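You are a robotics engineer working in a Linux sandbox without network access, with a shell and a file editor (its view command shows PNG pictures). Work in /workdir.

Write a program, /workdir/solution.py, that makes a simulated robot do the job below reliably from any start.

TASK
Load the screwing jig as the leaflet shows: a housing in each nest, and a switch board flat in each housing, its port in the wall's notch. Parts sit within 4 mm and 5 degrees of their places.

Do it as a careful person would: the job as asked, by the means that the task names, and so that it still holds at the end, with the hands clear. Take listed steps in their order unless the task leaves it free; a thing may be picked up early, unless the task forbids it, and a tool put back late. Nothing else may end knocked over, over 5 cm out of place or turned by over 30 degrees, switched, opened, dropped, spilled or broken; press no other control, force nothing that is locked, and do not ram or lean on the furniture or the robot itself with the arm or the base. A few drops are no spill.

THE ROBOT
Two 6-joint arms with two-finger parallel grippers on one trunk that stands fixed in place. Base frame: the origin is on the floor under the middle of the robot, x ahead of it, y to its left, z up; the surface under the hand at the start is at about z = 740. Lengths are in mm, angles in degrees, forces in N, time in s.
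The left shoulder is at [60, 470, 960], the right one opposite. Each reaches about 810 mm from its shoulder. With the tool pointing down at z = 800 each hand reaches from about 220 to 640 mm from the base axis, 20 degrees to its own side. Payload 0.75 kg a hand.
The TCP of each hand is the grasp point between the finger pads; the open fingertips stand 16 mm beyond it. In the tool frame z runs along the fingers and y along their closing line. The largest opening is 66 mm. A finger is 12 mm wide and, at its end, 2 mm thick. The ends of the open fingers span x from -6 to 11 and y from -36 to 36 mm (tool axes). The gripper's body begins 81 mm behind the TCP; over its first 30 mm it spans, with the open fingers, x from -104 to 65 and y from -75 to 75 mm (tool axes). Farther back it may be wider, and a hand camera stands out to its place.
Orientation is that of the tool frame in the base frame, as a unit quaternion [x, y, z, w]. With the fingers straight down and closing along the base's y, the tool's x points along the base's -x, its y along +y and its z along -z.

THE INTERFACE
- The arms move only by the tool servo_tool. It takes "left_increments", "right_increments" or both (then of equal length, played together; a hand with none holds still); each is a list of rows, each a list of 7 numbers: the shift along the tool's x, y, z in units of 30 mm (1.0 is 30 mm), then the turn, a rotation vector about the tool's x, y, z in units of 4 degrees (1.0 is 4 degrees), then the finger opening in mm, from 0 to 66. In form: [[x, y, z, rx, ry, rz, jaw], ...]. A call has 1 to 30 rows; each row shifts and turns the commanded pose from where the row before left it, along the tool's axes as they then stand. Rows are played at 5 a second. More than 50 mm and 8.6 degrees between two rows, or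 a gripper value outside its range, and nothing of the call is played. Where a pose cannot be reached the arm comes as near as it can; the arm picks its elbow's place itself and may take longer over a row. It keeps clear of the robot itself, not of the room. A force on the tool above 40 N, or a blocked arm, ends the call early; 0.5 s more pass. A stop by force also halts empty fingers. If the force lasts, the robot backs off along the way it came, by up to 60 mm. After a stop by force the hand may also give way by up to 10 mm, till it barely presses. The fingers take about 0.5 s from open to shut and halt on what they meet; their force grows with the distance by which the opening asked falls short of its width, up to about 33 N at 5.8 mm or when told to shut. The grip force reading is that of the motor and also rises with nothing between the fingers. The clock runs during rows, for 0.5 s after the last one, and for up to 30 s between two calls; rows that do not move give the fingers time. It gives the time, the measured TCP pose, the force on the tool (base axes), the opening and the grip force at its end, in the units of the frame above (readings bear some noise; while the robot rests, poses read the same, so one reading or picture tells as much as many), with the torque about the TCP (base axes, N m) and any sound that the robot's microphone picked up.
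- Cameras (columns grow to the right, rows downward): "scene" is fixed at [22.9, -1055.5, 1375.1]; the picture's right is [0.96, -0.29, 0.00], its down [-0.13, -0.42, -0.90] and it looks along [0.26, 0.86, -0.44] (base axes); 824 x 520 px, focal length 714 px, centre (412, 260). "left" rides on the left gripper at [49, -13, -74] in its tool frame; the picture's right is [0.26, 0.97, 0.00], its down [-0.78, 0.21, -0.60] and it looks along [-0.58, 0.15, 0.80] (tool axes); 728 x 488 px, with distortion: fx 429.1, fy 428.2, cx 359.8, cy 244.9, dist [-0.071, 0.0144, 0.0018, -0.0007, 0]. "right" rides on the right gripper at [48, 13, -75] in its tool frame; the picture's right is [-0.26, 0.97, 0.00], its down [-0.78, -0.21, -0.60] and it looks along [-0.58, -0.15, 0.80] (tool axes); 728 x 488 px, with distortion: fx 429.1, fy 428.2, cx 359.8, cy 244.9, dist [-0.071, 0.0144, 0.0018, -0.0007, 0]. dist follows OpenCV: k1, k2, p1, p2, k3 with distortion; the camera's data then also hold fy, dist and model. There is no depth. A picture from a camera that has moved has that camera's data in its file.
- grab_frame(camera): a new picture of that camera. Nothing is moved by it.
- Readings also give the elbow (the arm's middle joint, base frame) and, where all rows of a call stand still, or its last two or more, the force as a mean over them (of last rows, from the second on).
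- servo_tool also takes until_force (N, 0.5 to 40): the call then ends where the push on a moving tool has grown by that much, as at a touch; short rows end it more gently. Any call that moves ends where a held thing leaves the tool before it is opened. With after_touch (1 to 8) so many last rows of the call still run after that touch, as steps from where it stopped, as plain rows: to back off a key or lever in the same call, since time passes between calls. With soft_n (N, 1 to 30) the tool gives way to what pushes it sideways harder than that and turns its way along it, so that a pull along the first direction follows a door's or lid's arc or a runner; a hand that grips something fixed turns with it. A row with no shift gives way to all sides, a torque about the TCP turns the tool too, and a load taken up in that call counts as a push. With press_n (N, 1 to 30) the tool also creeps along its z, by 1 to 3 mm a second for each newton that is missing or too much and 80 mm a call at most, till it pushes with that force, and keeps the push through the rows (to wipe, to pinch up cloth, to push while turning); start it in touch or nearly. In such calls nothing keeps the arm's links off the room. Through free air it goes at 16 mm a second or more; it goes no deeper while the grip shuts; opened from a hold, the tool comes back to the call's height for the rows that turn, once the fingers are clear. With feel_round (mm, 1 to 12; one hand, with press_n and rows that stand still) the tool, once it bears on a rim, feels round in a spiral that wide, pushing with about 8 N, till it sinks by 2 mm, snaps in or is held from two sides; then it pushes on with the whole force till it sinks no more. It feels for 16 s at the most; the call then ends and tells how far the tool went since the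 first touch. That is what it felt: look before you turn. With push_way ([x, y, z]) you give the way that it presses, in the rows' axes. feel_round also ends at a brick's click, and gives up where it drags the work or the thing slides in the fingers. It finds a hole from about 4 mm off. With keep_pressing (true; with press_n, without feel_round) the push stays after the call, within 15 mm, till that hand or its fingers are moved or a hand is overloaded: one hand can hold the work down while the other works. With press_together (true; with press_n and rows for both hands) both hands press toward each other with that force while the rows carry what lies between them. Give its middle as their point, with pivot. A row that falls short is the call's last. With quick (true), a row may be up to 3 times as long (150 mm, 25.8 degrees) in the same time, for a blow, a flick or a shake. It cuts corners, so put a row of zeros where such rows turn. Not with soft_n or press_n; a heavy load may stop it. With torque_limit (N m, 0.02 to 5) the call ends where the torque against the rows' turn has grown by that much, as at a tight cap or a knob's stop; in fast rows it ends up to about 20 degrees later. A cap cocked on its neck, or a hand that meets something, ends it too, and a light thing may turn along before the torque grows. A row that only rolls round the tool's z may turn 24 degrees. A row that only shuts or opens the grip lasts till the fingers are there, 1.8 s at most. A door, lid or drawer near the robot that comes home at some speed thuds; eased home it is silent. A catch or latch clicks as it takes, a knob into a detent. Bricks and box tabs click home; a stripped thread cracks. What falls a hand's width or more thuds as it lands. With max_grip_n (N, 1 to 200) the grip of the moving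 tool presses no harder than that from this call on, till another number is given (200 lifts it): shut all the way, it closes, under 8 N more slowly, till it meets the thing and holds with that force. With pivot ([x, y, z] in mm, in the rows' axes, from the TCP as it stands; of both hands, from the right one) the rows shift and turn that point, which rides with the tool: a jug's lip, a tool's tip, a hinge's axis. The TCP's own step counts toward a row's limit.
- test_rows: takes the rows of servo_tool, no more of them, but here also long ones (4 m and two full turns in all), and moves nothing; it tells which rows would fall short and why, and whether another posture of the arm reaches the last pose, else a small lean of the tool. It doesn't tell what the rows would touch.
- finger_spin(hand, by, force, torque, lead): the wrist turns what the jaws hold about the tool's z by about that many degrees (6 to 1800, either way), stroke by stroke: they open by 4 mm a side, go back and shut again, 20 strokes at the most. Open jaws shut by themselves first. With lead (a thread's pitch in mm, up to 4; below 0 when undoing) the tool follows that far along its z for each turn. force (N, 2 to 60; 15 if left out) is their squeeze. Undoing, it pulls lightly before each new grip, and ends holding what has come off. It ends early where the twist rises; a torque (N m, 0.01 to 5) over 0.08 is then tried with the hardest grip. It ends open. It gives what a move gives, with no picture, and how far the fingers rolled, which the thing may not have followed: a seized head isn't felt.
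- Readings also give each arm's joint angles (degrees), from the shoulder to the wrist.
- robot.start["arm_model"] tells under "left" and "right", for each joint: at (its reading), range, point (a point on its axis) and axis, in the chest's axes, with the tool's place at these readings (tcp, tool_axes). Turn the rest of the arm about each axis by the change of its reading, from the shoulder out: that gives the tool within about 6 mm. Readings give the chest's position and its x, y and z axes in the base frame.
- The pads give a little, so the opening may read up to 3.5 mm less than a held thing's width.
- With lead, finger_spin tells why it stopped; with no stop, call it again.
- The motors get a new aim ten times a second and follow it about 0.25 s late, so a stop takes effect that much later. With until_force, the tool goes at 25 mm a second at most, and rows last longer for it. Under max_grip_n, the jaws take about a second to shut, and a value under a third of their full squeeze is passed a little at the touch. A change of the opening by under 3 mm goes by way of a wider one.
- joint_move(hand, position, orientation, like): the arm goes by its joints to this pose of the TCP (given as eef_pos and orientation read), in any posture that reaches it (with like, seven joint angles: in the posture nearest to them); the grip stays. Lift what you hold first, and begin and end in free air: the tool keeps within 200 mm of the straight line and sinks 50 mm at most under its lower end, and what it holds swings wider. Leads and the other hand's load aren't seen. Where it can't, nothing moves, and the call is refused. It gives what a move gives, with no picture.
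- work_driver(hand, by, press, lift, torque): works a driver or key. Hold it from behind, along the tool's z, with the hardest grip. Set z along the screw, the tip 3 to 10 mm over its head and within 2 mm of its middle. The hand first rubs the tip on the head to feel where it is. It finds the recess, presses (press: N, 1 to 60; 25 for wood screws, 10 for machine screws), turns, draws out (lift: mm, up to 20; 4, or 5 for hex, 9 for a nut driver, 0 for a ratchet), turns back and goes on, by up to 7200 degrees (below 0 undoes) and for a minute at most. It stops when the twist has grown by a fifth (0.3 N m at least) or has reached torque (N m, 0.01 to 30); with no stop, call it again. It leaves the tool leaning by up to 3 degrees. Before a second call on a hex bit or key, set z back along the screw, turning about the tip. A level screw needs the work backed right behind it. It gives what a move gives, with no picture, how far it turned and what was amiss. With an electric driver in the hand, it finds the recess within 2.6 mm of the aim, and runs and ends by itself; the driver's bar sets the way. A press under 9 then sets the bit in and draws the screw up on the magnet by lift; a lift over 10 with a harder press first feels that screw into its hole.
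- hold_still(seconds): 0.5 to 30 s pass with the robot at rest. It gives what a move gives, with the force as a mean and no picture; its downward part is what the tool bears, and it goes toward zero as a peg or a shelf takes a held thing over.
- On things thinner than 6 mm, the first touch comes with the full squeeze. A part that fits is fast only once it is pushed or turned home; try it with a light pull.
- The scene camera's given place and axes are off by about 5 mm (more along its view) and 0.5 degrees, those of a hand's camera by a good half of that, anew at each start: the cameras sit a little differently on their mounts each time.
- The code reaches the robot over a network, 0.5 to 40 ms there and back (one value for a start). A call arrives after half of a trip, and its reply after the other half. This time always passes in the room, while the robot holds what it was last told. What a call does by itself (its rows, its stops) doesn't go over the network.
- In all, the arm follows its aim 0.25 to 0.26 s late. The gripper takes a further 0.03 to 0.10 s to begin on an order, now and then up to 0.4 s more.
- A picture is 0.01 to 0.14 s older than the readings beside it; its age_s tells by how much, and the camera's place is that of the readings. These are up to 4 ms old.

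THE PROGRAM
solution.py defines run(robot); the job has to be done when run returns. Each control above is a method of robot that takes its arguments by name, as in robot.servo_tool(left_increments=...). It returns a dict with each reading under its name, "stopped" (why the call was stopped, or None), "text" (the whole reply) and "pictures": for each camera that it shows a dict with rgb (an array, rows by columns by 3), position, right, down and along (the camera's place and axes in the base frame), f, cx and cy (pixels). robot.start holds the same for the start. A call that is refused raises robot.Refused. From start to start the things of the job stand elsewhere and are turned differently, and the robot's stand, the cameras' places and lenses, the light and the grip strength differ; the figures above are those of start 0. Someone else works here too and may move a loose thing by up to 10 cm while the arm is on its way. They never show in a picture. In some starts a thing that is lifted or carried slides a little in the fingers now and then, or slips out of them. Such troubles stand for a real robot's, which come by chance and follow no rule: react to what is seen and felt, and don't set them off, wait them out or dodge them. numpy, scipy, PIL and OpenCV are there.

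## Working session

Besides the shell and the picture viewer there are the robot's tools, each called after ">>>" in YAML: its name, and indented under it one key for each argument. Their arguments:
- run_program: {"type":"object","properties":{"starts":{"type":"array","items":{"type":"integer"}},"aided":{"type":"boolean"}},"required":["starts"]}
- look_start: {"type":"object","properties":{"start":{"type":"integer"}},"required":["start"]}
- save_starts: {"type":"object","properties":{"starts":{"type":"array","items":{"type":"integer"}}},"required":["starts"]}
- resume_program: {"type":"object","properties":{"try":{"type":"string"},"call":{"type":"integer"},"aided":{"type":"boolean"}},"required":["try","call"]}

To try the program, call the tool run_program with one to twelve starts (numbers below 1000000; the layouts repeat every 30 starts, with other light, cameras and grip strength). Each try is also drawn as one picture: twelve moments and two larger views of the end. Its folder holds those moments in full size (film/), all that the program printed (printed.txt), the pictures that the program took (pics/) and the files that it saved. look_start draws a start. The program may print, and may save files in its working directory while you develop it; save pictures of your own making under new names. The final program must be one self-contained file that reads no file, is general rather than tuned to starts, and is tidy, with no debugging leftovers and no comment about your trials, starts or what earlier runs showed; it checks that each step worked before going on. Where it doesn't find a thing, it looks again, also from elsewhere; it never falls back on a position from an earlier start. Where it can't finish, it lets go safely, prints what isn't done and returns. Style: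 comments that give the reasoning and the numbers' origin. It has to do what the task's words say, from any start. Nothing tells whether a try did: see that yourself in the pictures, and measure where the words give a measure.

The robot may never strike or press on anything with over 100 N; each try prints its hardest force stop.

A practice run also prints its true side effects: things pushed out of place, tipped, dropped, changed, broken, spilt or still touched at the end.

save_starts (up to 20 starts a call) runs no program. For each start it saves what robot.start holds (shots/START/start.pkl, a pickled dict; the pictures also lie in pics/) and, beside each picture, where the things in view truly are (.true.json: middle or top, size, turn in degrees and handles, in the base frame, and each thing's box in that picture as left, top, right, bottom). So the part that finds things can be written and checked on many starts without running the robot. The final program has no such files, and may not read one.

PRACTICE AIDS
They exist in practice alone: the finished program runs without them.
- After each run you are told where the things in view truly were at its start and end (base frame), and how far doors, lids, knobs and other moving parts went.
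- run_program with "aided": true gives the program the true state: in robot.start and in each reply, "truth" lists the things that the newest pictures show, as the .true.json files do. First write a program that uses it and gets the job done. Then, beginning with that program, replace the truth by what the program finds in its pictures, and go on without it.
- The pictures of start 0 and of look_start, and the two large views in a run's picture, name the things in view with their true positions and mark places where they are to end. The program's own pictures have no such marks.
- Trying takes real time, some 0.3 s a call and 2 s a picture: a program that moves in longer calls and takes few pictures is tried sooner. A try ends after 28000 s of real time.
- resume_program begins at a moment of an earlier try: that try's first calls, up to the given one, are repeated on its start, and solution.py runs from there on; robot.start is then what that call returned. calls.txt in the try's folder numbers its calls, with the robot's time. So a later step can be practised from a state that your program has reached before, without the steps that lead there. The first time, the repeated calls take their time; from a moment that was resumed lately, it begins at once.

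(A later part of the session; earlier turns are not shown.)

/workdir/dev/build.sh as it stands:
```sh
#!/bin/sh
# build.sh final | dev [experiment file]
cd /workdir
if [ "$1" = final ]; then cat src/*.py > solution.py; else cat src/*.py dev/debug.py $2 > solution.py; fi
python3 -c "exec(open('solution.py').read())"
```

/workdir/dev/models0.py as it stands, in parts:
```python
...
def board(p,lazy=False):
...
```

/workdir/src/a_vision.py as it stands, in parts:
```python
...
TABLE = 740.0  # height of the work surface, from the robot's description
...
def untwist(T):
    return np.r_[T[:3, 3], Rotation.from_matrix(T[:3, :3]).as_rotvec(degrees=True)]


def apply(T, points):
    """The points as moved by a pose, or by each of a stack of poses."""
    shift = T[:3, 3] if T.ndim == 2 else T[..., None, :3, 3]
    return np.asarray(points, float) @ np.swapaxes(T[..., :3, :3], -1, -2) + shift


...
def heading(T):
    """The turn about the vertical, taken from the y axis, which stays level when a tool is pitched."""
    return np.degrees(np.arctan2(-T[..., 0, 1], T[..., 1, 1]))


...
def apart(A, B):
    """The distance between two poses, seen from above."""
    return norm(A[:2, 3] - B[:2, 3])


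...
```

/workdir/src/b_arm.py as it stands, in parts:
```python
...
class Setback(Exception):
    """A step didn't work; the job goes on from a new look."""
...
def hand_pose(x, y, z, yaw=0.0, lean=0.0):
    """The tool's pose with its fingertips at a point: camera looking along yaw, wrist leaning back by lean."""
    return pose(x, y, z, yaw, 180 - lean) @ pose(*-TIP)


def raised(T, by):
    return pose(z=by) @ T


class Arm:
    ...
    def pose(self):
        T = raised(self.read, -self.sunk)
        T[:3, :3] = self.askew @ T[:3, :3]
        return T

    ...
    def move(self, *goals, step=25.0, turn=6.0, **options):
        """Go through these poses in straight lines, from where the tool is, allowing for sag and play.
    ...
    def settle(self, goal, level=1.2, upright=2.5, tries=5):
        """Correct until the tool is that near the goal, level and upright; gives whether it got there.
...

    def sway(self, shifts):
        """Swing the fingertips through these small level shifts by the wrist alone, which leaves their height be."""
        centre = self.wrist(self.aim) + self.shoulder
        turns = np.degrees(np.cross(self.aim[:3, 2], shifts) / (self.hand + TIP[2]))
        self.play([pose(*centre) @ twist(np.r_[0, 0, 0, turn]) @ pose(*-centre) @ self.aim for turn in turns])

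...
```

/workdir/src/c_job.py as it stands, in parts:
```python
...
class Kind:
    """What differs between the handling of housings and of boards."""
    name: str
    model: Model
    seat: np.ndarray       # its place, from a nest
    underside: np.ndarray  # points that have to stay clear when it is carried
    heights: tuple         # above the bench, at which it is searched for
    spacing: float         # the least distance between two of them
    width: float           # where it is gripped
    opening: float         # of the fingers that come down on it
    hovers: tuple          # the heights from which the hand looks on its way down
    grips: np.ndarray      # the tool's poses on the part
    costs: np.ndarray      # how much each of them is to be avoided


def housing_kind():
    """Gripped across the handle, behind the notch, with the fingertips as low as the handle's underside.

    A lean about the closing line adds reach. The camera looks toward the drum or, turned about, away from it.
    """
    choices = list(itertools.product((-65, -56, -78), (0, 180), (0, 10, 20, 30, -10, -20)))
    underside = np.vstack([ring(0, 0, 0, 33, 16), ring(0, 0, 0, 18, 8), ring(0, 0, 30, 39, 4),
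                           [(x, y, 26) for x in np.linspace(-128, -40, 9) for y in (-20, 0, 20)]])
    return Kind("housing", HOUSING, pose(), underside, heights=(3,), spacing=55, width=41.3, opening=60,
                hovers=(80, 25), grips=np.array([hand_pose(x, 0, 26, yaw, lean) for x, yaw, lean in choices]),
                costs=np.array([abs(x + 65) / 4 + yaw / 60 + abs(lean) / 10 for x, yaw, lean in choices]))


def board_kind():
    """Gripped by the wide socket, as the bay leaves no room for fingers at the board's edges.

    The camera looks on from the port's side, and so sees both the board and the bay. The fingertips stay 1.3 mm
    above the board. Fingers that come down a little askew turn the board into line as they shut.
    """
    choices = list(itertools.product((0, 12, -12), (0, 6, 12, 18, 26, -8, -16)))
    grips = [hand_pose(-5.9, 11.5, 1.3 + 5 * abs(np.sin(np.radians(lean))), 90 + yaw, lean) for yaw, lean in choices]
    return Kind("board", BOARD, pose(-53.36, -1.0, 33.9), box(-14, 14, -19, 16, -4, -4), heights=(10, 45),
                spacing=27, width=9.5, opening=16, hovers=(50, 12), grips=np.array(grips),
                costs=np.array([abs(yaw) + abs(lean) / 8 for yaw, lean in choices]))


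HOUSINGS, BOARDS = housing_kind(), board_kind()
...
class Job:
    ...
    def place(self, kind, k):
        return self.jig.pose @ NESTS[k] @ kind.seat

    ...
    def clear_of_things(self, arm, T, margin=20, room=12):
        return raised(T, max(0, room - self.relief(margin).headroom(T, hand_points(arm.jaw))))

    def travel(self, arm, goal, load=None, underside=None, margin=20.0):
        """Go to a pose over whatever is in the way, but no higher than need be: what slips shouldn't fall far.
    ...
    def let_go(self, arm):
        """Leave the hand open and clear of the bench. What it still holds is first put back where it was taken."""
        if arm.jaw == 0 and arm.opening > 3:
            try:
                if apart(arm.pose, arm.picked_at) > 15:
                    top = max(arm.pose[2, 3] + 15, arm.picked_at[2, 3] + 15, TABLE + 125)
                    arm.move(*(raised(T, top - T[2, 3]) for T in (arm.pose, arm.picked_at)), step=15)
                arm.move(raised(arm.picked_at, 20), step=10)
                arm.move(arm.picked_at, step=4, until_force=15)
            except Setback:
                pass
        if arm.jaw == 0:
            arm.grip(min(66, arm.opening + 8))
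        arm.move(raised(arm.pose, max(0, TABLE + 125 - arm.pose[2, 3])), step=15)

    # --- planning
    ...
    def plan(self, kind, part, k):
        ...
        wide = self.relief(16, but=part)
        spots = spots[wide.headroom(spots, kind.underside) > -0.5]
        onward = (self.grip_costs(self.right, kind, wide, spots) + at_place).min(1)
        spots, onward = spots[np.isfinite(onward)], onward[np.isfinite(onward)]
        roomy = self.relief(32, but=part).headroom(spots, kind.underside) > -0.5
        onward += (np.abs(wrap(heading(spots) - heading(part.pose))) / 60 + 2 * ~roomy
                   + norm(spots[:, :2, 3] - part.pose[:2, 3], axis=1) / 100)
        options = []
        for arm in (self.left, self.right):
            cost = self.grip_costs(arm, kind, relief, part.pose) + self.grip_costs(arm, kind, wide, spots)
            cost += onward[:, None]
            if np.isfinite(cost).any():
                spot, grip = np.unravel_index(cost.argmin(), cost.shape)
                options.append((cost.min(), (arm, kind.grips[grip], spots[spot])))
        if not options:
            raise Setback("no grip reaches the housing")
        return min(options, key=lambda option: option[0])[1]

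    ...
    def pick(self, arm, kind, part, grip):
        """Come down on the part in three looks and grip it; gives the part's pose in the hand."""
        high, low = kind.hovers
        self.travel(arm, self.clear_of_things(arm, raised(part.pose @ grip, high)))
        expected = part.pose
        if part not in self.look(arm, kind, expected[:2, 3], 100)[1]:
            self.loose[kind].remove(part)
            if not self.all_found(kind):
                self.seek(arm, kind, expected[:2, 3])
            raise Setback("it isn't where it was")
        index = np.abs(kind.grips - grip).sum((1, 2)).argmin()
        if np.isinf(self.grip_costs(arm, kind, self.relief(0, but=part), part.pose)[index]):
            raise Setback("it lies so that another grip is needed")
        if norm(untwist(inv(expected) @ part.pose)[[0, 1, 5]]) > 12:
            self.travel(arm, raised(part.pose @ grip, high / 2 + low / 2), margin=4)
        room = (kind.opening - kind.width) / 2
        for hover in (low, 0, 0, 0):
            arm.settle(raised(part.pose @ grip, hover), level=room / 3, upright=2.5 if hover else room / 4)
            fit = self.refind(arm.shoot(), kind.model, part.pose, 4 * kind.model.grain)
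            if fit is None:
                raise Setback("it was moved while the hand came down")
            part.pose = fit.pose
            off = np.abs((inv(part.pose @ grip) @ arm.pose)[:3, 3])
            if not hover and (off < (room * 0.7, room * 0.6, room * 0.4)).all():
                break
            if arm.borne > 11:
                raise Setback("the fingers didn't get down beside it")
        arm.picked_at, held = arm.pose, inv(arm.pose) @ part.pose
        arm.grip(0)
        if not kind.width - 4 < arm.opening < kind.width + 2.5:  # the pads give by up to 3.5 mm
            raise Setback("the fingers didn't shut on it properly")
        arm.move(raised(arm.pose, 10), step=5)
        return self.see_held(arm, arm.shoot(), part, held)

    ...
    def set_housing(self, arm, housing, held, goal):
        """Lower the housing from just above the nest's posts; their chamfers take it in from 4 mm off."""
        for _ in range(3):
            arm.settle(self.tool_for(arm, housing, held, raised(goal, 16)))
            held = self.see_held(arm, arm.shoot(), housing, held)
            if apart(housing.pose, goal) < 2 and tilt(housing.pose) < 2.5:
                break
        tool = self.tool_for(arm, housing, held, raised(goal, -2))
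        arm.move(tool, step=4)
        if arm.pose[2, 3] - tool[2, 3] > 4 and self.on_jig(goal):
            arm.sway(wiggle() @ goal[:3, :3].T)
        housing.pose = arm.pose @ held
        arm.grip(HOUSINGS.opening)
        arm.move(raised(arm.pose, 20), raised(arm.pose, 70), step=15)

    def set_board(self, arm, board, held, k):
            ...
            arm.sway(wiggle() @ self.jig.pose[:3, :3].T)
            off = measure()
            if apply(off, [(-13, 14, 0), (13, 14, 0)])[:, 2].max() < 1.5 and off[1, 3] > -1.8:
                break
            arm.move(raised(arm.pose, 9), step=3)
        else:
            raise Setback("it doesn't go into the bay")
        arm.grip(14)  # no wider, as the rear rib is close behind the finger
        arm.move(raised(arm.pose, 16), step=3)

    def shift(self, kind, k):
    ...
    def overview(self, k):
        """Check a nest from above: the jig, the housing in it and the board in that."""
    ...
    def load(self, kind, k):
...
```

View /tmp/m0.png

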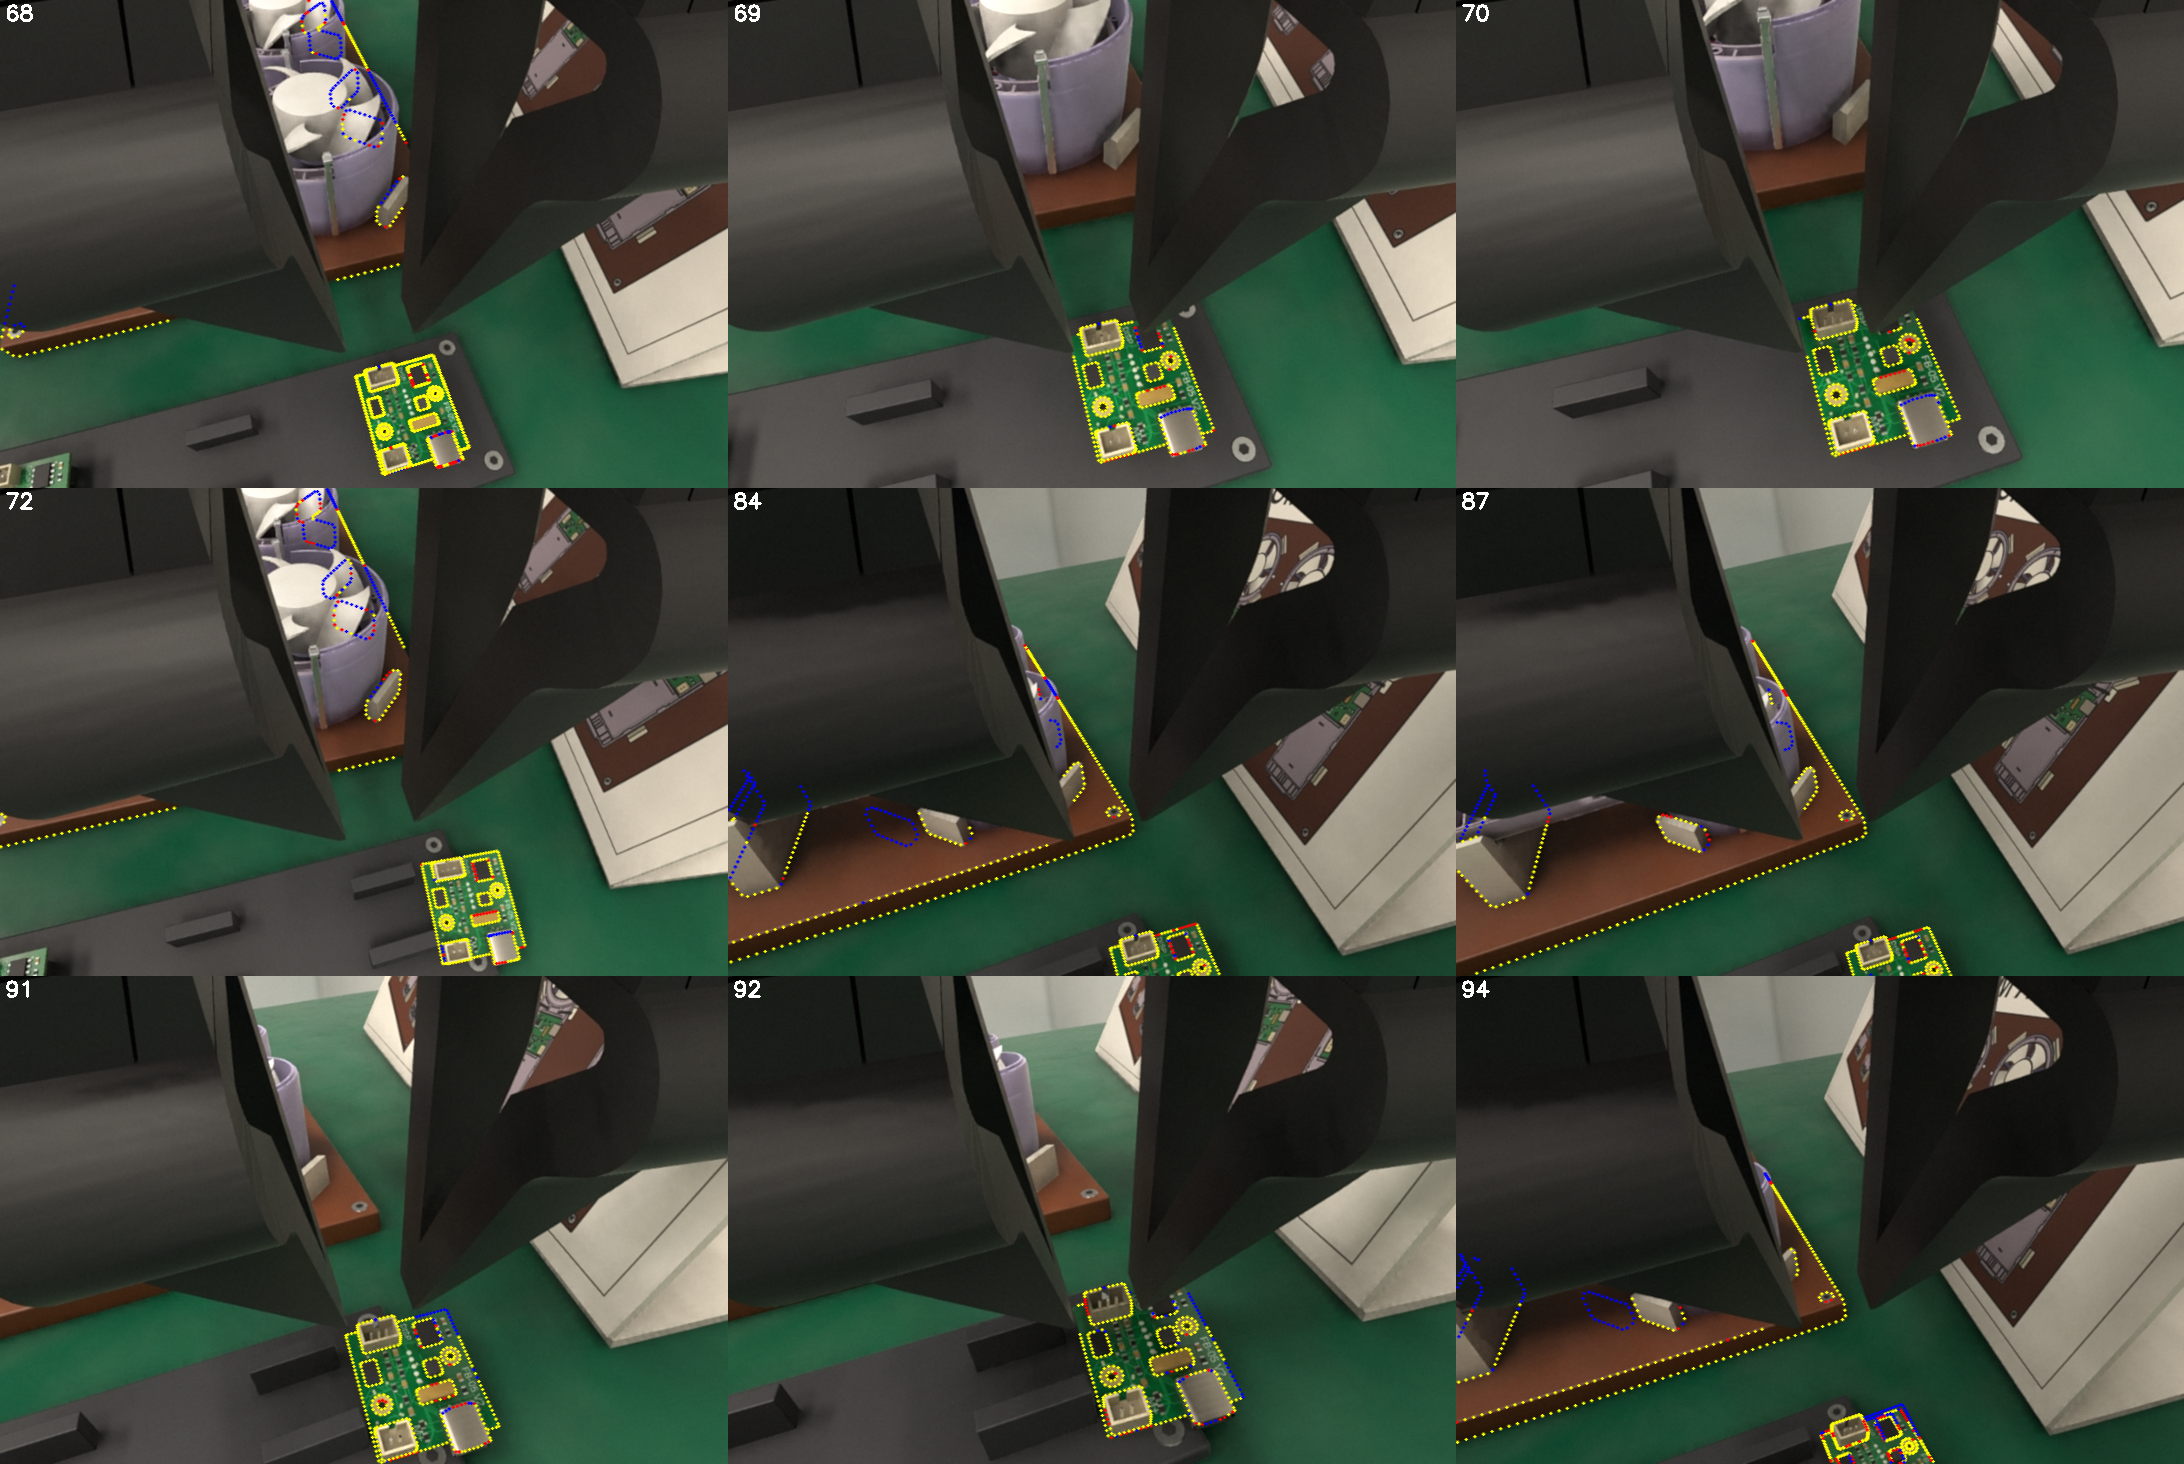

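```bash
cd /workdir; awk '/> shift board 2/{f=1} f' runs/020_start33/log.txt | grep -v '~' | cut -c1-165 | awk '/> sight_place/{s=1} /> pick/{s=0} !s' | head -90
```

```text
  > shift board 2
   > plan board B[ 352.6 -325.   756.5   -3.8    0.2   -1.2] 2
   < plan (right, [-5.9 13.5 18.1 90.  -6.   0. ], None)
   > pick right board B[ 352.6 -325.   756.5   -3.8    0.2   -1.2] [-5.9 13.5 18.1 90.  -6.   0. ]
    > travel right [ 347.7 -310.8  824.4   86.2   -4.8    0.2]
     . c218 t414 r18 [ 351.  -311.6  825.7   85.7   -5.     0.2] err [ 3.3 -0.8  1.3] r330 F [6.3, 4.3, -3.2] w 16.2  
    > look right board [ 352.6 -325. ] 100
     # shot 79 c219 right askew [-1.4 -0.8  0. ] sunk 3.5
     < see_jig True
    < look (shot79, (B[ 351.3 -328.4  755.3   -4.3    0.1   -0.5]))
    . c220 t418 r6 [ 345.5 -314.1  785.3   85.7   -5.7    0.3] err [-1.   0.3 -0. ] r317 F [0.9, 0.6, 4.0] w 16.2  
    # shot 80 c221 right askew [-0.6 -0.4  0. ] sunk 4.4
    . c222 t419 r3 [ 347.1 -315.3  772.6   85.9   -6.    -0.1] err [0.5 0.4 0.2] r315 F [0.9, 0.9, 4.6] w 16.2  
    # shot 81 c223 right askew [-0.6 -0.4  0. ] sunk 4.4
    . c224 t420 r2 [ 347.5 -315.   772.3   85.7   -6.1   -0.3] r315 F [1.7, 1.6, 5.6] w 9.0  
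    . c225 t422 r6 [ 347.6 -316.2  782.    85.9   -5.7   -0.5] err [ 0.1 -1.2 -0.3] r315 F [0.8, 1.4, -5.9] w 9.0  
    # shot 82 c226 right askew [-0.6 -0.4  0. ] sunk 4.4
    < see_held [15.6 -5.6 14.4 90.  -0.  16.9]
   < pick [15.6 -5.6 14.4 90.  -0.  16.9]
   > carry right board B[ 352.3 -330.6  766.2   -4.1   -0.5  -11.1] [15.6 -5.6 14.4 90.  -0.  16.9] [416.5 -32.  803.9  -3.8   0.    0. ]
    > travel right [411.7 -21.  822.2  86.2 -16.9   0. ] B[ 352.4 -330.8  767.3   -4.1   -1.   -11.8] 
     . c228 t431 r37 [406.9 -21.2 821.3  86.5 -16.5   0.1] err [-4.8 -0.2 -0.9] r522 F [-1.1, -2.4, 3.4] w 9.0  
    # shot 83 c229 right askew [-1.4 -0.8  0. ] sunk 3.5
    < see_held [15.6 -5.6 14.5 90.1 -0.  16.9]
   < carry [15.6 -5.6 14.5 90.1 -0.  16.9]
   > set_board right B[411.8 -32.3 803.   -3.6   0.2  -0.4] [15.6 -5.6 14.5 90.1 -0.  16.9] 2
    # shot 84 c230 right askew [-1.4 -0.8  0. ] sunk 3.5
    < see_held [15.5 -5.7 14.6 90.2 -0.1 16.8]
    < see_nested True
    . c231 t432 r3 [413.9 -23.2 809.7  86.  -16.6   0.2] err [ 1.5 -0.8 -0.2] r525 F [-7.8, -10.2, 2.8] w 9.0  
    . c232 t433 r2 [413.  -21.1 810.5  86.1 -17.2  -0.3] err [0.6 1.3 0.6] r523 F [10.9, 10.8, -3.3] w 9.0  
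    . c233 t434 r2 [411.8 -21.3 811.6  86.  -16.9  -0. ] err [-0.6  1.1  1.7] r524 F [-6.6, -7.2, 1.1] w 9.0  
    . c234 t435 r2 [414.  -22.9 809.9  85.8 -17.1  -0.1] err [ 1.6 -0.5  0. ] r523 F [-0.3, 1.7, 3.7] w 9.0  
    . c235 t436 r2 [411.9 -22.8 808.5  85.9 -16.7   0.2] err [-0.5 -0.4 -1.4] r523 F [-6.1, -7.4, 0.6] w 9.0  
    # shot 85 c236 right askew [-1.2 -0.9  0. ] sunk 3.3
    < see_held [15.6 -5.6 14.5 90.1  0.2 17. ]
    < see_nested True
    . c237 t437 r2 [412.  -22.8 809.   85.9 -16.6   0.1] err [-1.  -0.6 -0.7] r523 F [9.8, 8.8, -3.2] w 9.0  
    . c238 t438 r2 [412.2 -22.6 809.1  85.9 -16.6   0.1] err [-0.8 -0.4 -0.6] r523 F [5.7, 5.8, -3.6] w 9.0  
    . c239 t439 r2 [412.9 -21.9 810.1  86.1 -17.3  -0.4] err [-0.1  0.3  0.4] r521 F [6.8, 7.6, -4.9] w 9.0  
    # shot 86 c240 right askew [-1.4 -0.9  0. ] sunk 2.6
    < see_held [15.7 -5.5 14.  90.1  0.2 17.3]
    < see_nested True
    . c241 t441 r6 [413.1 -22.8 802.2  85.5 -16.9  -0.2] err [ 0.1 -0.5  1. ] r521 F [-3.2, -2.2, 3.0] w 9.0  
    . c242 t447 r30 [414.  -23.5 801.   85.3 -16.9   0. ] r521 F [-2.3, -1.9, 2.4] w 9.0  
    # shot 87 c243 right askew [-1.5 -0.9  0. ] sunk 2.7
    < see_held [13.9 -5.6 13.5 89.9  0.1 17.9]
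    < see_nested True
    . c244 t451 r2 [417.1 -25.3 801.1  85.3 -17.   -0.3] r521 F [1.4, 1.6, 3.4] w 16.5  
    . c245 t453 r8 [417.5 -25.1 808.3  85.5 -17.2  -0.4] err [ 0.4  0.2 -8.8] r522 F [-4.0, -2.6, 0.2] w 14.7 stopped in row 6 (right hand): the held thing left the 
   !! set_board the right arm was stopped (stopped in row 6 (right hand): the held thing left the tool; the commanded pose is now the measured one)
  !! shift the right arm was stopped (stopped in row 6 (right hand): the held thing left the tool; the commanded pose is now the measured one)
Nest 3, board: the right arm was stopped (stopped in row 6 (right hand): the held thing left the tool; the commanded pose is now the measured one).
  . c246 t454 l1 [304.6 422.5 988.8   0.1  -0.7  -0.6] err [ 2.4 -0.1  4.5] r335 F [0.2, 0.0, 0.3] w 59.7  
  . c247 t456 r5 [416.9 -25.9 867.9  85.7 -17.6  -0.9] err [-0.6 -0.8  2.9] r527 F [1.4, 0.6, -5.9] w 13.5  
  > shift board 2
   > plan board B[418.9 -33.3 784.3  -4.6   0.   -1. ] 2
   < plan (right, [ -5.9  11.8  18.8  90.  -12.   -0. ], None)
   > pick right board B[418.9 -33.3 784.3  -4.6   0.   -1. ] [ -5.9  11.8  18.8  90.  -12.   -0. ]
    > travel right [414.  -20.7 852.9  85.4 -11.    0. ]
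     . c250 t459 r5 [414.2 -20.8 851.2  85.5 -11.1   0.2] err [ 0.2 -0.1 -1.7] r547 F [-8.6, -12.1, -0.1] w 15.6  
    > look right board [418.9 -33.3] 100
     # shot 89 c251 right askew [-1.4 -1.1  0. ] sunk 3.6
     < see_jig False
    < look (shot89, (B[419.  -31.6 783.9  -4.3   0.2  -1.5]))
    . c252 t463 r6 [415.4 -18.7 815.2  85.3 -10.5  -0.1] err [1.3 0.3 0.7] r545 F [-1.6, -2.3, 3.3] w 15.6  
    . c253 t464 r1 [413.5 -19.8 812.2  85.4  -9.9   0.4] err [-0.6 -0.8 -2.3] r546 F [-2.7, -3.0, 0.6] w 15.6  
    # shot 90 c254 right askew [-1.4 -1.1  0. ] sunk 3.6
    . c255 t465 r4 [414.4 -17.3 804.1  86.  -11.2   0.1] err [0.4 1.7 2.8] r543 F [0.9, 1.8, 3.1] w 15.6  
    . c256 t466 r1 [413.6 -18.5 800.2  85.8 -11.2   0.1] err [-0.4  0.5 -1.1] r542 F [2.8, 3.8, 2.1] w 15.6  
    . c257 t467 r2 [414.8 -20.  799.7  85.7 -10.8  -0.3] err [ 0.8 -1.  -1.6] r542 F [-0.5, -0.8, -1.5] w 15.6  
    . c258 t468 r1 [413.5 -19.9 799.9  85.3 -10.9   0.1] err [-0.5 -0.9 -1.4] r541 F [-1.7, -3.2, -3.7] w 15.6  
    . c259 t469 r2 [413.8 -18.8 802.9  85.4 -10.8   0.2] err [-0.2  0.2  1.6] r543 F [-4.7, -5.4, -0.9] w 15.6  
    # shot 91 c260 right askew [-1.4 -1.1  0. ] sunk 3.6
    . c261 t470 r2 [415.1 -18.1 803.5  85.7 -11.3  -0.3] err [1.  1.3 2.2] r542 F [10.4, 12.5, -4.6] w 15.6  
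    . c262 t471 r2 [413.6 -20.  799.6  85.8 -11.   -0.2] err [-0.5 -0.6 -1.7] r541 F [-1.1, 1.4, 0.4] w 15.6  
    . c263 t472 r2 [414.  -19.2 802.5  85.8 -11.    0. ] err [-0.1  0.2  1.2] r542 F [-9.6, -9.7, 1.5] w 15.6  
    . c264 t473 r2 [414.6 -19.  802.3  86.  -11.1  -0.2] err [0.5 0.4 1. ] r542 F [1.6, 2.2, 2.8] w 15.6  
    . c265 t474 r1 [414.4 -19.2 801.9  85.8 -11.1   0. ] err [0.3 0.2 0.6] r542 F [0.2, 1.0, 2.9] w 15.6  
    # shot 92 c266 right askew [-1.4 -1.1  0. ] sunk 3.6
    . c267 t475 r2 [415.  -19.5 801.9  85.6 -11.2   0.1] r542 F [-2.6, -4.1, 3.8] w 0.0  
   !! pick the fingers didn't shut on it properly
  !! shift the fingers didn't shut on it properly
Nest 3, board: the fingers didn't shut on it properly.
  . c268 t476 l1 [304.6 422.5 988.8   0.1  -0.7  -0.6] err [0. 0. 0.] r335 F [-0.1, 0.0, -0.1] w 59.7  
  . c269 t477 r2 [415.1 -19.7 801.9  85.5 -11.4   0.3] r542 F [-2.9, -3.2, 4.1] w 7.8  
  . c270 t479 r6 [413.  -22.1 862.7  85.9 -10.9   0.5] err [-2.1 -2.4 -2.3] r548 F [1.5, 0.6, -5.2] w 8.1  
  > shift board 2
   > plan board B[419.  -32.3 782.6  -3.8  -0.1  -1. ] 2
   < plan (right, [ -5.9  11.8  18.8  90.  -12.   -0. ], None)
```

```bash
cd /workdir/dev; cat lib.py; cat > grips.py <<'E'
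# board picks: board pose in the tool just before shutting, opening after
from lib import *
import re
for run in sorted(sum((glob.glob(f'/workdir/runs/{a}*') for a in sys.argv[1:]),[])):
    R=pickle.load(open(run+'/shots.pkl','rb')); L=open(run+'/log.txt').read().splitlines()
    W={int(m[1]):float(m[2]) for l in L if (m:=re.search(r'\. c(\d+) .* w ([\d.]+)',l))}
    for a,b in zip(R,R[1:]):
        if 13<a['opening']<20 and W.get(a['call']+1,99)<12 and a['fits']:
            f=max((f for f in a['fits'] if f[0]=='B'),key=lambda f:f[3]); P=inv(a['mount']@f[1])
            tip=apply(P,[(-1.3,0,16),(8.7,0,16)]); g=[f for f in b['fits'] if f[0]=='B']; s=''
            if g and b['opening']<12:
                Q=inv(b['mount']@max(g,key=lambda f:f[3])[1]); s='after %s yaw %.1f'%(apply(Q,[(-1.3,0,16),(8.7,0,16)]).round(1).ravel(),heading(Q))
            print(run[-11:],a['n'],tip.round(1).ravel(),'yaw %.1f'%heading(P),'w',W[a['call']+1],W.get(a['call']+2),s)
E
python3 grips.py 019 020
```

```text
import sys,glob,pickle,json,time
sys.path.insert(0,'/workdir/dev')
exec(''.join(open(f).read() for f in sorted(glob.glob('/workdir/src/*.py'))))
np.set_printoptions(suppress=True,linewidth=200,precision=2)
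def toolT(d,side):
    T=np.eye(4); T[:3,:3]=Rotation.from_quat(d[side+'_orientation']).as_matrix(); T[:3,3]=d[side+'_eef_pos']; return T
def camT(p):
    T=np.eye(4); T[:3,:3]=Rotation.from_matrix(np.c_[p['right'],p['down'],p['along']]).as_matrix(); T[:3,3]=p['position']; return T
def paint(sh,items,sc=1,crop=None,base=None):
    im=(np.nan_to_num(sh.image,nan=0) if base is None else base)[...,::-1].clip(0,255).astype(np.uint8); P=[]
    for m,T,*o in items:
        f=sh.edges(m,T,2,o[0] if o else ())
        if f is not None: P+=[(p,(255,0,0) if w<.3 else (0,255,255) if abs(d)<1 else (0,0,255)) for p,d,w in zip(f[1],f[3],f[4])]
    lo=np.zeros(2,int)
    if crop and P:
        uv=np.array([p for p,c in P]); lo=np.maximum(uv.min(0)-10,0).astype(int); hi=(uv.max(0)+10).astype(int); im=im[lo[1]:hi[1],lo[0]:hi[0]]; sc=crop/max(im.shape)
    im=cv2.resize(np.ascontiguousarray(im),None,fx=sc,fy=sc,interpolation=cv2.INTER_CUBIC)
    for p,c in P:
        q=((p-lo+.5)*sc-.5)*8; cv2.circle(im,(int(q[0]),int(q[1])),8,c,-1,cv2.LINE_AA,3)
    return np.ascontiguousarray(im[::-1,::-1])
def sheet(T,nc,out='/tmp/m0.png'):
    H=max(t.shape[0] for t in T);W=max(t.shape[1] for t in T)
    O=np.zeros((H*((len(T)+nc-1)//nc),W*nc,3),np.uint8)
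    for i,t in enumerate(T): O[i//nc*H:i//nc*H+t.shape[0],i%nc*W:i%nc*W+t.shape[1]]=t
    cv2.imwrite(out,O)
/019_start5 47 [-5.8 16.   1.2 -5.9  6.   1.2] yaw 89.9 w 9.1 9.1 after [-5.6 16.5  0.4 -5.6  6.5  0.5] yaw 89.7
/019_start5 57 [-6.6 16.3  1.6 -6.7  6.3  1.7] yaw 89.4 w 9.1 9.1 after [-5.6 16.6  1.2 -5.6  6.6  1.2] yaw 89.5
/019_start5 67 [-5.6 16.5  1.2 -5.6  6.5  1.3] yaw 89.7 w 9.1 9.1 after [-5.5 16.5  0.9 -5.7  6.5  0.9] yaw 89.1
020_start30 63 [-6.4 16.6  2.4 -6.3  6.6  2.4] yaw 90.2 w 8.9 8.9 after [-5.5 16.6  1.  -5.7  6.6  1. ] yaw 89.2
020_start30 73 [-6.5 16.3  1.8 -6.5  6.3  1.8] yaw 89.6 w 8.9 8.9 after [-5.6 16.5  1.6 -5.6  6.5  1.7] yaw 89.9
020_start30 83 [-6.1 16.6  2.3 -6.   6.6  2.3] yaw 90.2 w 8.9 8.9 after [-5.6 16.7  1.8 -5.6  6.7  1.8] yaw 90.0
020_start31 49 [-6.1 16.4  1.7 -6.1  6.4  1.7] yaw 90.2 w 8.9 8.9 after [-5.6 16.2  1.1 -5.8  6.2  1.1] yaw 89.1
020_start31 59 [-5.5 16.6  1.8 -5.6  6.6  1.8] yaw 89.8 w 8.9 8.9 after [-5.7 16.6  1.7 -5.7  6.6  1.7] yaw 90.0
020_start31 70 [-5.4 18.   0.8 -5.4  8.   0.8] yaw 90.2 w 8.9 8.9 after [-5.7 18.3  0.6 -5.6  8.3  0.6] yaw 90.7
020_start32 48 [-5.4 16.3  1.3 -5.5  6.3  1.3] yaw 89.8 w 8.9 8.9 after [-5.7 16.3  1.  -5.7  6.3  1.1] yaw 90.5
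020_start32 58 [-5.8 16.5  1.6 -5.8  6.5  1.6] yaw 90.0 w 8.9 8.9 after [-5.7 16.2  1.4 -5.7  6.2  1.5] yaw 89.8
020_start32 68 [-7.6 16.4  1.7 -7.6  6.4  1.8] yaw 89.9 w 8.9 8.9 after [-5.7 16.8  1.3 -5.7  6.8  1.4] yaw 89.8
020_start33 61 [-6.  17.   1.7 -5.9  7.   1.7] yaw 90.4 w 9.0 9.0 after [-5.6 17.   1.2 -5.6  7.   1.3] yaw 90.0
020_start33 71 [-6.4 17.3  1.2 -6.4  7.3  1.2] yaw 89.7 w 9.0 9.0 after [-5.5 17.6  0.5 -5.7  7.6  0.6] yaw 89.0
020_start33 81 [-5.4 17.2  2.7 -5.4  7.3  1.6] yaw 90.2 w 9.0 9.0 after [-5.6 16.6  3.3 -5.6  7.1  0.4] yaw 90.0
020_start33 92 [-5.5 17.1  4.1 -5.5  7.3  2. ] yaw 89.6 w 0.0 59.7 
020_start33 96 [-5.9 16.6  3.6 -5.8  6.9  1.6] yaw 90.1 w 8.7 0.0 
020_start33 100 [-5.3 16.9  3.1 -5.3  7.2  1. ] yaw 90.0 w 9.0 9.0 after [-5.6 17.5  2.6 -5.6  7.7  0.6] yaw 89.9
020_start43 60 [-5.5 16.2  1.1 -5.4  6.2  1.1] yaw 90.4 w 9.0 9.0 after [-5.6 16.3  0.6 -5.6  6.3  0.6] yaw 90.1
020_start43 70 [-6.7 16.6  2.4 -6.7  6.6  2.4] yaw 89.9 w 0.0 60.5 
020_start43 76 [-5.8 17.2  1.6 -5.8  7.2  1.7] yaw 90.0 w 9.0 9.0 after [-5.6 17.5  1.3 -5.6  7.5  1.2] yaw 90.1
020_start43 92 [-6.6 18.5  3.9 -6.7  8.8  1.8] yaw 89.9 w 8.2 0.0 
020_start43 96 [-6.3 15.7  4.  -6.3  5.9  1.9] yaw 90.4 w 0.0 60.5 
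020_start43 100 [-5.1 15.9  6.7 -5.1  6.9  2.3] yaw 89.8 w 0.0 60.5 
020_start43 104 [-5.3 16.3  4.1 -5.3  6.8  1.1] yaw 89.7 w 8.8 8.8 after [-5.7 16.5  3.8 -5.7  6.9  0.8] yaw 90.7
020_start58 59 [-6.9 16.4  1.4 -6.9  6.4  1.4] yaw 89.9 w 9.0 9.0 after [-5.7 15.9  1.3 -5.7  5.9  1.4] yaw 89.9
020_start58 69 [-6.2 16.7  1.7 -6.1  6.7  1.7] yaw 90.1 w 9.0 9.0 after [-5.7 17.1  1.4 -5.7  7.1  1.5] yaw 89.9
020_start58 80 [-5.2 16.4  2.4 -5.2  6.5  1.3] yaw 89.9 w 9.0 9.0 after [-5.7 16.5  1.8 -5.7  6.6  0.8] yaw 90.2
```

```bash
cd /workdir; grep -h -A2 'r30 ' runs/020*/log.txt | grep -v '~\|#' | head -0; for r in runs/020*; do grep -v '~' $r/log.txt | grep -B4 '> check board' | grep '\. c' | cut -c1-130 | head -6; done | head -40; grep -v '~' runs/015*/log.txt | grep -B12 'left the' | cut -c1-170 | head -30
```

```text
    . c183 t389 r2 [ 361.3 -203.6  799.5   87.3    0.3   -0.4] r407 F [0.1, -1.3, 3.8] w 14.1  
    . c184 t391 r8 [ 361.  -202.7  815.1   87.3    0.2   -0.1] err [-0.3  0.9 -0.4] r409 F [1.3, -0.3, -6.5] w 14.1  
    . c207 t426 r2 [ 361.8 -111.5  800.4   87.9    0.4   -0.1] r474 F [0.8, 1.7, 2.3] w 14.1  
    . c208 t428 r8 [ 361.9 -111.   815.7   88.1    0.4   -0.1] err [ 0.1  0.5 -0.7] r476 F [0.8, 0.6, -4.6] w 14.1  
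    . c232 t466 r2 [362.7 -20.7 799.6  88.9  -0.    0.7] r547 F [-0.4, 1.1, 2.6] w 14.1  
    . c233 t468 r8 [363.5 -20.1 817.   88.9  -0.2   0.3] err [0.8 0.6 1.4] r549 F [0.4, 2.0, -5.4] w 14.1  
    . c157 t331 r2 [ 361.7 -203.8  800.4   88.1   -0.2    0.7] r408 F [-1.7, -1.4, 0.3] w 13.9  
    . c158 t334 r8 [ 359.7 -204.3  814.4   88.2   -0.3    0.9] err [-2.  -0.5 -2. ] r408 F [-1.9, -0.6, -6.3] w 13.9  
    . c186 t373 r2 [ 363.5 -112.8  800.9   89.     0.2    0.8] r475 F [0.8, 1.5, 0.4] w 13.9  
    . c187 t375 r8 [ 362.6 -113.3  816.    89.     0.1    0.8] err [-0.9 -0.5 -0.9] r475 F [-1.8, -1.0, -6.3] w 13.9  
    . c216 t416 r2 [365.4 -16.9 800.2  89.4  -0.3  -0.6] r549 F [4.7, 7.7, -0.1] w 13.9  
    . c217 t418 r8 [365.  -18.6 813.2  89.5   0.1  -0.3] err [-0.4 -1.7 -3. ] r550 F [-1.9, -0.2, -5.4] w 13.9  
    . c145 t265 r2 [ 360.5 -302.1  800.2   89.4   -0.1   -0.2] r349 F [0.1, 1.0, 0.4] w 13.9  
    . c146 t268 r8 [ 359.2 -301.6  814.    89.4   -0.4    0. ] err [-1.3  0.5 -2.2] r350 F [-0.7, -0.3, -6.0] w 13.9  
    . c171 t305 r2 [ 363.1 -212.2  800.3   87.8   -0.9    0.2] r402 F [-1.0, -0.9, 0.9] w 13.9  
    . c172 t307 r8 [ 364.3 -212.3  816.4   87.7   -0.6    0.1] err [ 1.2 -0.1  0.1] r405 F [-0.4, -0.1, -5.6] w 13.9  
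    . c202 t349 r2 [ 363.1 -122.1  800.9   88.7    0.6    0.6] r470 F [-0.5, 0.7, 3.6] w 13.9  
    . c203 t351 r8 [ 363.  -121.9  815.4   88.8    0.6    0.8] err [-0.1  0.2 -1.5] r472 F [-0.9, 0.7, -5.7] w 13.9  
    . c185 t364 r2 [ 409.5 -198.9  799.7   85.7    0.8    0.2] r443 F [-2.9, -2.2, 2.3] w 14.1  
    . c186 t366 r8 [ 411.3 -197.5  816.1   85.7    0.6   -0.2] err [1.8 1.4 0.4] r446 F [0.1, 0.5, -5.5] w 14.1  
    . c213 t405 r2 [ 412.3 -108.3  799.6   85.6   -0.5    0.3] r503 F [-1.4, 0.3, 3.2] w 14.1  
    . c214 t407 r8 [ 413.1 -107.7  814.9   85.7   -0.7    0.2] err [ 0.8  0.6 -0.7] r504 F [0.9, -0.1, -5.5] w 14.1  
    . c308 t523 r2 [411.4 -17.3 801.2  86.5 -11.9   0.4] r540 F [-2.2, -2.4, 2.6] w 14.1  
    . c309 t525 r8 [411.4 -16.3 817.4  86.6 -12.2   0.4] err [0.  1.  0.2] r541 F [-0.5, 0.7, -5.9] w 14.1  
    . c183 t385 r2 [ 360.  -142.9  800.6   86.9    0.1   -0.6] r437 F [2.2, 1.7, 1.7] w 14.0  
    . c184 t387 r7 [ 357.6 -145.   814.9   87.     0.6   -0.2] err [-2.4 -2.1 -1.7] r437 F [0.8, -0.3, -5.2] w 14.0  
    . c228 t454 r2 [357.5 -52.  799.5  87.   -0.3   0.1] r506 F [0.1, -0.4, 3.7] w 14.0  
    . c229 t456 r8 [358.4 -50.9 816.2  87.1  -0.6  -0.1] err [0.9 1.1 0.7] r508 F [2.5, 2.0, -5.1] w 14.0  
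    . c317 t624 r2 [365.6  30.2 801.   87.  -18.3   1.6] r528 F [0.0, -0.3, 3.0] w 13.8  
    . c318 t626 r8 [364.5  29.5 815.9  87.1 -18.1   1.7] err [-1.1 -0.7 -1.1] r529 F [-0.8, -1.5, -6.7] w 13.8  
    . c181 t344 r2 [ 411.6 -200.6  799.5   85.1   -0.1   -0.5] r443 F [-3.5, -3.4, 2.9] w 14.1  
    . c182 t346 r8 [ 409.9 -200.9  814.6   84.9   -0.2   -0.3] err [-1.7 -0.3 -0.9] r444 F [0.4, -0.2, -4.9] w 14.1  
    . c217 t390 r2 [ 410.4 -108.2  799.9   86.3    0.5    0.2] r506 F [0.9, 1.0, 2.7] w 14.1  
    . c218 t392 r8 [ 411.  -107.5  817.7   86.7    0.4    0.1] err [0.6 0.7 1.8] r508 F [2.3, 2.8, -4.7] w 14.1  
    . c265 t462 r2 [414.1 -21.4 800.6  86.8 -11.5   4.3] r552 F [-3.0, -3.7, 5.2] w 14.5  
    . c266 t464 r8 [413.5 -21.1 814.6  87.2 -11.7   4.4] err [-0.6  0.3 -2. ] r553 F [0.4, 1.5, -5.0] w 14.1  
board in hand [  1.1   0.7 -12.6   0.2  -0.7   0.4]
> settle [ 296.3 -415.1  770.    88.3   -0.     0. ] 1.20 1
 . c13 t318 r rows3 [ 294.2 -415.9  769.5   88.1    0.1    0.5] lag [ 11.5  -6.5 -20.6] F [-1.4, -0.8, 2.8] w 15.9  
 . c14 t319 r rows2 [ 297.1 -414.4  769.    88.9   -0.1   -0.2] lag [ 14.8  -6.2 -17.6] F [-1.7, -0.5, -2.2] w 15.9  
< settle True
# shot 5 c15 right askew [-0.3 -1.5  0. ] sunk 5.8
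board in hand [-0.3 -0.7  0.4  0.2 -0.7 -0.5]
. c16 t321 r rows2 [ 297.4 -414.6  769.1   89.    -0.1   -0.3] lag [ 14.5  -6.  -17.7] F [-4.0, -0.7, 0.2] w 9.0  
. c17 t322 r rows6 [ 282.4 -409.1  809.6   86.3    0.7    1.8] lag [ 15.   -5.5 -15.5] F [-0.9, -1.2, -6.5] w 9.0  
# shot 6 c18 right askew [-0.3 -1.5  0. ] sunk 5.8
< see_held [15.5 -5.6 16.8 90.1 -0.6  0.6]
> travel right [ 359.3 -301.3  841.3   88.8   -0.6    0.6] B[ 286.4 -425.1  792.8   -3.9    1.3   -1.3] 
 . c19 t324 r rows10 [ 304.3 -357.9  850.1   84.4    1.2    3. ] lag [0. 0. 0.] F [6.5, 3.5, -2.7] w 0.0 stopped in row 7 (right hand): the held thing left the tool; the 
!! travel the right arm was stopped: stopped in row 7 (right hand): the held thing left the tool; the commanded pose is now the measured one
--
  File "solution.py", line 1083, in experiment
    job.travel(arm,raised(H.pose@S,40)@inv(held),b,box(-14,14,-19,16,-4,0))
  File "solution.py", line 998, in w
    try: r = fn(self, *a, **k)
  File "solution.py", line 816, in travel
    arm.move(*route, goal, step=20 if load else 35, turn=5 if load else 8)
  File "solution.py", line 573, in move
    self.play(aims[1:])
  File "solution.py", line 1014, in _p
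    try: _play(self, aims, **k)
  File "solution.py", line 565, in play
    raise Setback(f"the {self.side} arm was stopped: {reply['stopped']}")
<run_path>.Setback: the right arm was stopped: stopped in row 7 (right hand): the held thing left the tool; the commanded pose is now the measured one
```

```bash
cd /workdir; python3 - <<'E'
p='src/c_job.py'; s=open(p).read()
def rep(a,b):
    global s
    assert s.count(a)==1,(s.count(a),a); s=s.replace(a,b)
rep('''    hovers: tuple          # the heights from which the hand looks on its way down
''','''    hovers: tuple          # the heights from which the hand looks on its way down
    aside: tuple           # the shift along the tool's x and y that keeps it in view from the upper height
''')
rep('''                hovers=(80, 25), grips=np.array([hand_pose(x, 0, 26, yaw, lean) for x, yaw, lean in choices]),
''','''                hovers=(80, 25), aside=(0, 0),
                grips=np.array([hand_pose(x, 0, 26, yaw, lean) for x, yaw, lean in choices]),
''')
rep('''    The camera looks on from the port's side, and so sees both the board and the bay. The fingertips stay 1.3 mm
    above the board. Fingers that come down a little askew turn the board into line as they shut.
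    """''','''    The camera looks on from the port's side, and so sees both the board and the bay. The fingertips' lower corners
    are 1.3 mm above the board, and beside the socket if they lean. Fingers that come down a little askew turn the
    board into line as they shut.
    """''')
rep('''    grips = [hand_pose(-5.9, 11.5, 1.3 + 5 * abs(np.sin(np.radians(lean))), 90 + yaw, lean) for yaw, lean in choices]
''','''    grips = [hand_pose(-5.6, 11.5 + np.clip(lean / 6, -1, 2.3), 1.3 + 5 * abs(np.sin(np.radians(lean))), 90 + yaw, lean)
             for yaw, lean in choices]
''')
rep('''hovers=(50, 12), grips=np.array(grips),''','''hovers=(50, 12), aside=(18, 10), grips=np.array(grips),''')
rep('''        self.travel(arm, self.clear_of_things(arm, raised(part.pose @ grip, high)))
        expected''','''        self.travel(arm, self.clear_of_things(arm, raised(part.pose @ grip @ pose(*kind.aside), high)))
        expected''')
rep('''        if norm(untwist(inv(expected) @ part.pose)[[0, 1, 5]]) > 12:
            self.travel(arm, raised(part.pose @ grip, high / 2 + low / 2), margin=4)
        room = (kind.opening - kind.width) / 2
        for hover in (low, 0, 0, 0):
            arm.settle(raised(part.pose @ grip, hover), level=room / 3, upright=2.5 if hover else room / 4)
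''','''        if norm(untwist(inv(arm.pose) @ raised(part.pose @ grip, high))[[0, 1, 5]]) > 12:
            self.travel(arm, raised(part.pose @ grip, high / 2 + low / 2), margin=4)
        room = (kind.opening - kind.width) / 2
        for hover in (low, 0, 0, 0):
            arm.settle(raised(part.pose @ grip, hover), level=room / 2.5, upright=2.5 if hover else 1.2 + room / 8)
''')
rep('''            if not hover and (off < (room * 0.7, room * 0.6, room * 0.4)).all():
                break
            if arm.borne > 11:
                raise Setback("the fingers didn't get down beside it")
''','''            if not hover and (off < (room * 0.7, room * 0.6, 1 + room / 3)).all():
                break
            if arm.borne > 11:
                raise Setback("the fingers didn't get down beside it")
        if kind is BOARDS:
            # Fingers that shut on the socket's top 2 mm flick the board away, so their tips are set down on it.
            for depth in (1.6, 2.6, 3.6):
                arm.move(raised(part.pose @ grip, -depth), step=1.5)
                if (inv(arm.pose) @ part.pose @ grip)[2, 3] < 0:
                    break
''')
rep('''        arm.move(raised(arm.pose, 20), raised(arm.pose, 70), step=15)
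''','''        arm.withdraw(70, step=10)
''')
rep('''        arm.move(raised(arm.pose, 16), step=3)
''','''        arm.withdraw(16, step=3)
''')
rep('''        arm.move(raised(arm.pose, max(0, TABLE + 125 - arm.pose[2, 3])), step=15)
''','''        if arm.pose[2, 3] < TABLE + 110:
            arm.withdraw(TABLE + 125 - arm.pose[2, 3], step=10)
''')
rep('''                for arm in (self.left, self.right):
                    self.let_go(arm)
''','''                for arm in (self.left, self.right):
                    self.let_go(arm)
                if any(apart(part.pose, self.place(kind, k)) < 10 for part in self.loose[kind]):
                    self.overview(k)
''')
open(p,'w').write(s)
p='src/b_arm.py'; s=open(p).read()
rep('''    def sway(self''','''    def withdraw(self, height, step):
        """Rise from what was just let go. If a finger still touched it, the robot stops once, as if it were lost."""
        goal = raised(self.pose, height)
        try:
            self.move(goal, step=step)
        except Setback:
            self.move(goal, step=step)

    def sway(self''')
open(p,'w').write(s)
E
dev/build.sh dev
cat > dev/sum.sh <<'E'
#!/bin/sh
# sum.sh run : setbacks and failed checks per start
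for r in /workdir/runs/$1*; do echo "== $(basename $r) $(grep -c '^ *\. c' $r/log.txt) moves, $(grep -c '# shot' $r/log.txt) shots: $(tail -1 $r/log.txt | cut -c1-120)"; grep '^Nest\|CHECK.*False\|^Stopp\|^On with\|Traceback\|> seek' $r/log.txt | cut -c1-130; done
E
chmod +x dev/sum.sh
```

```text
(no output)
```

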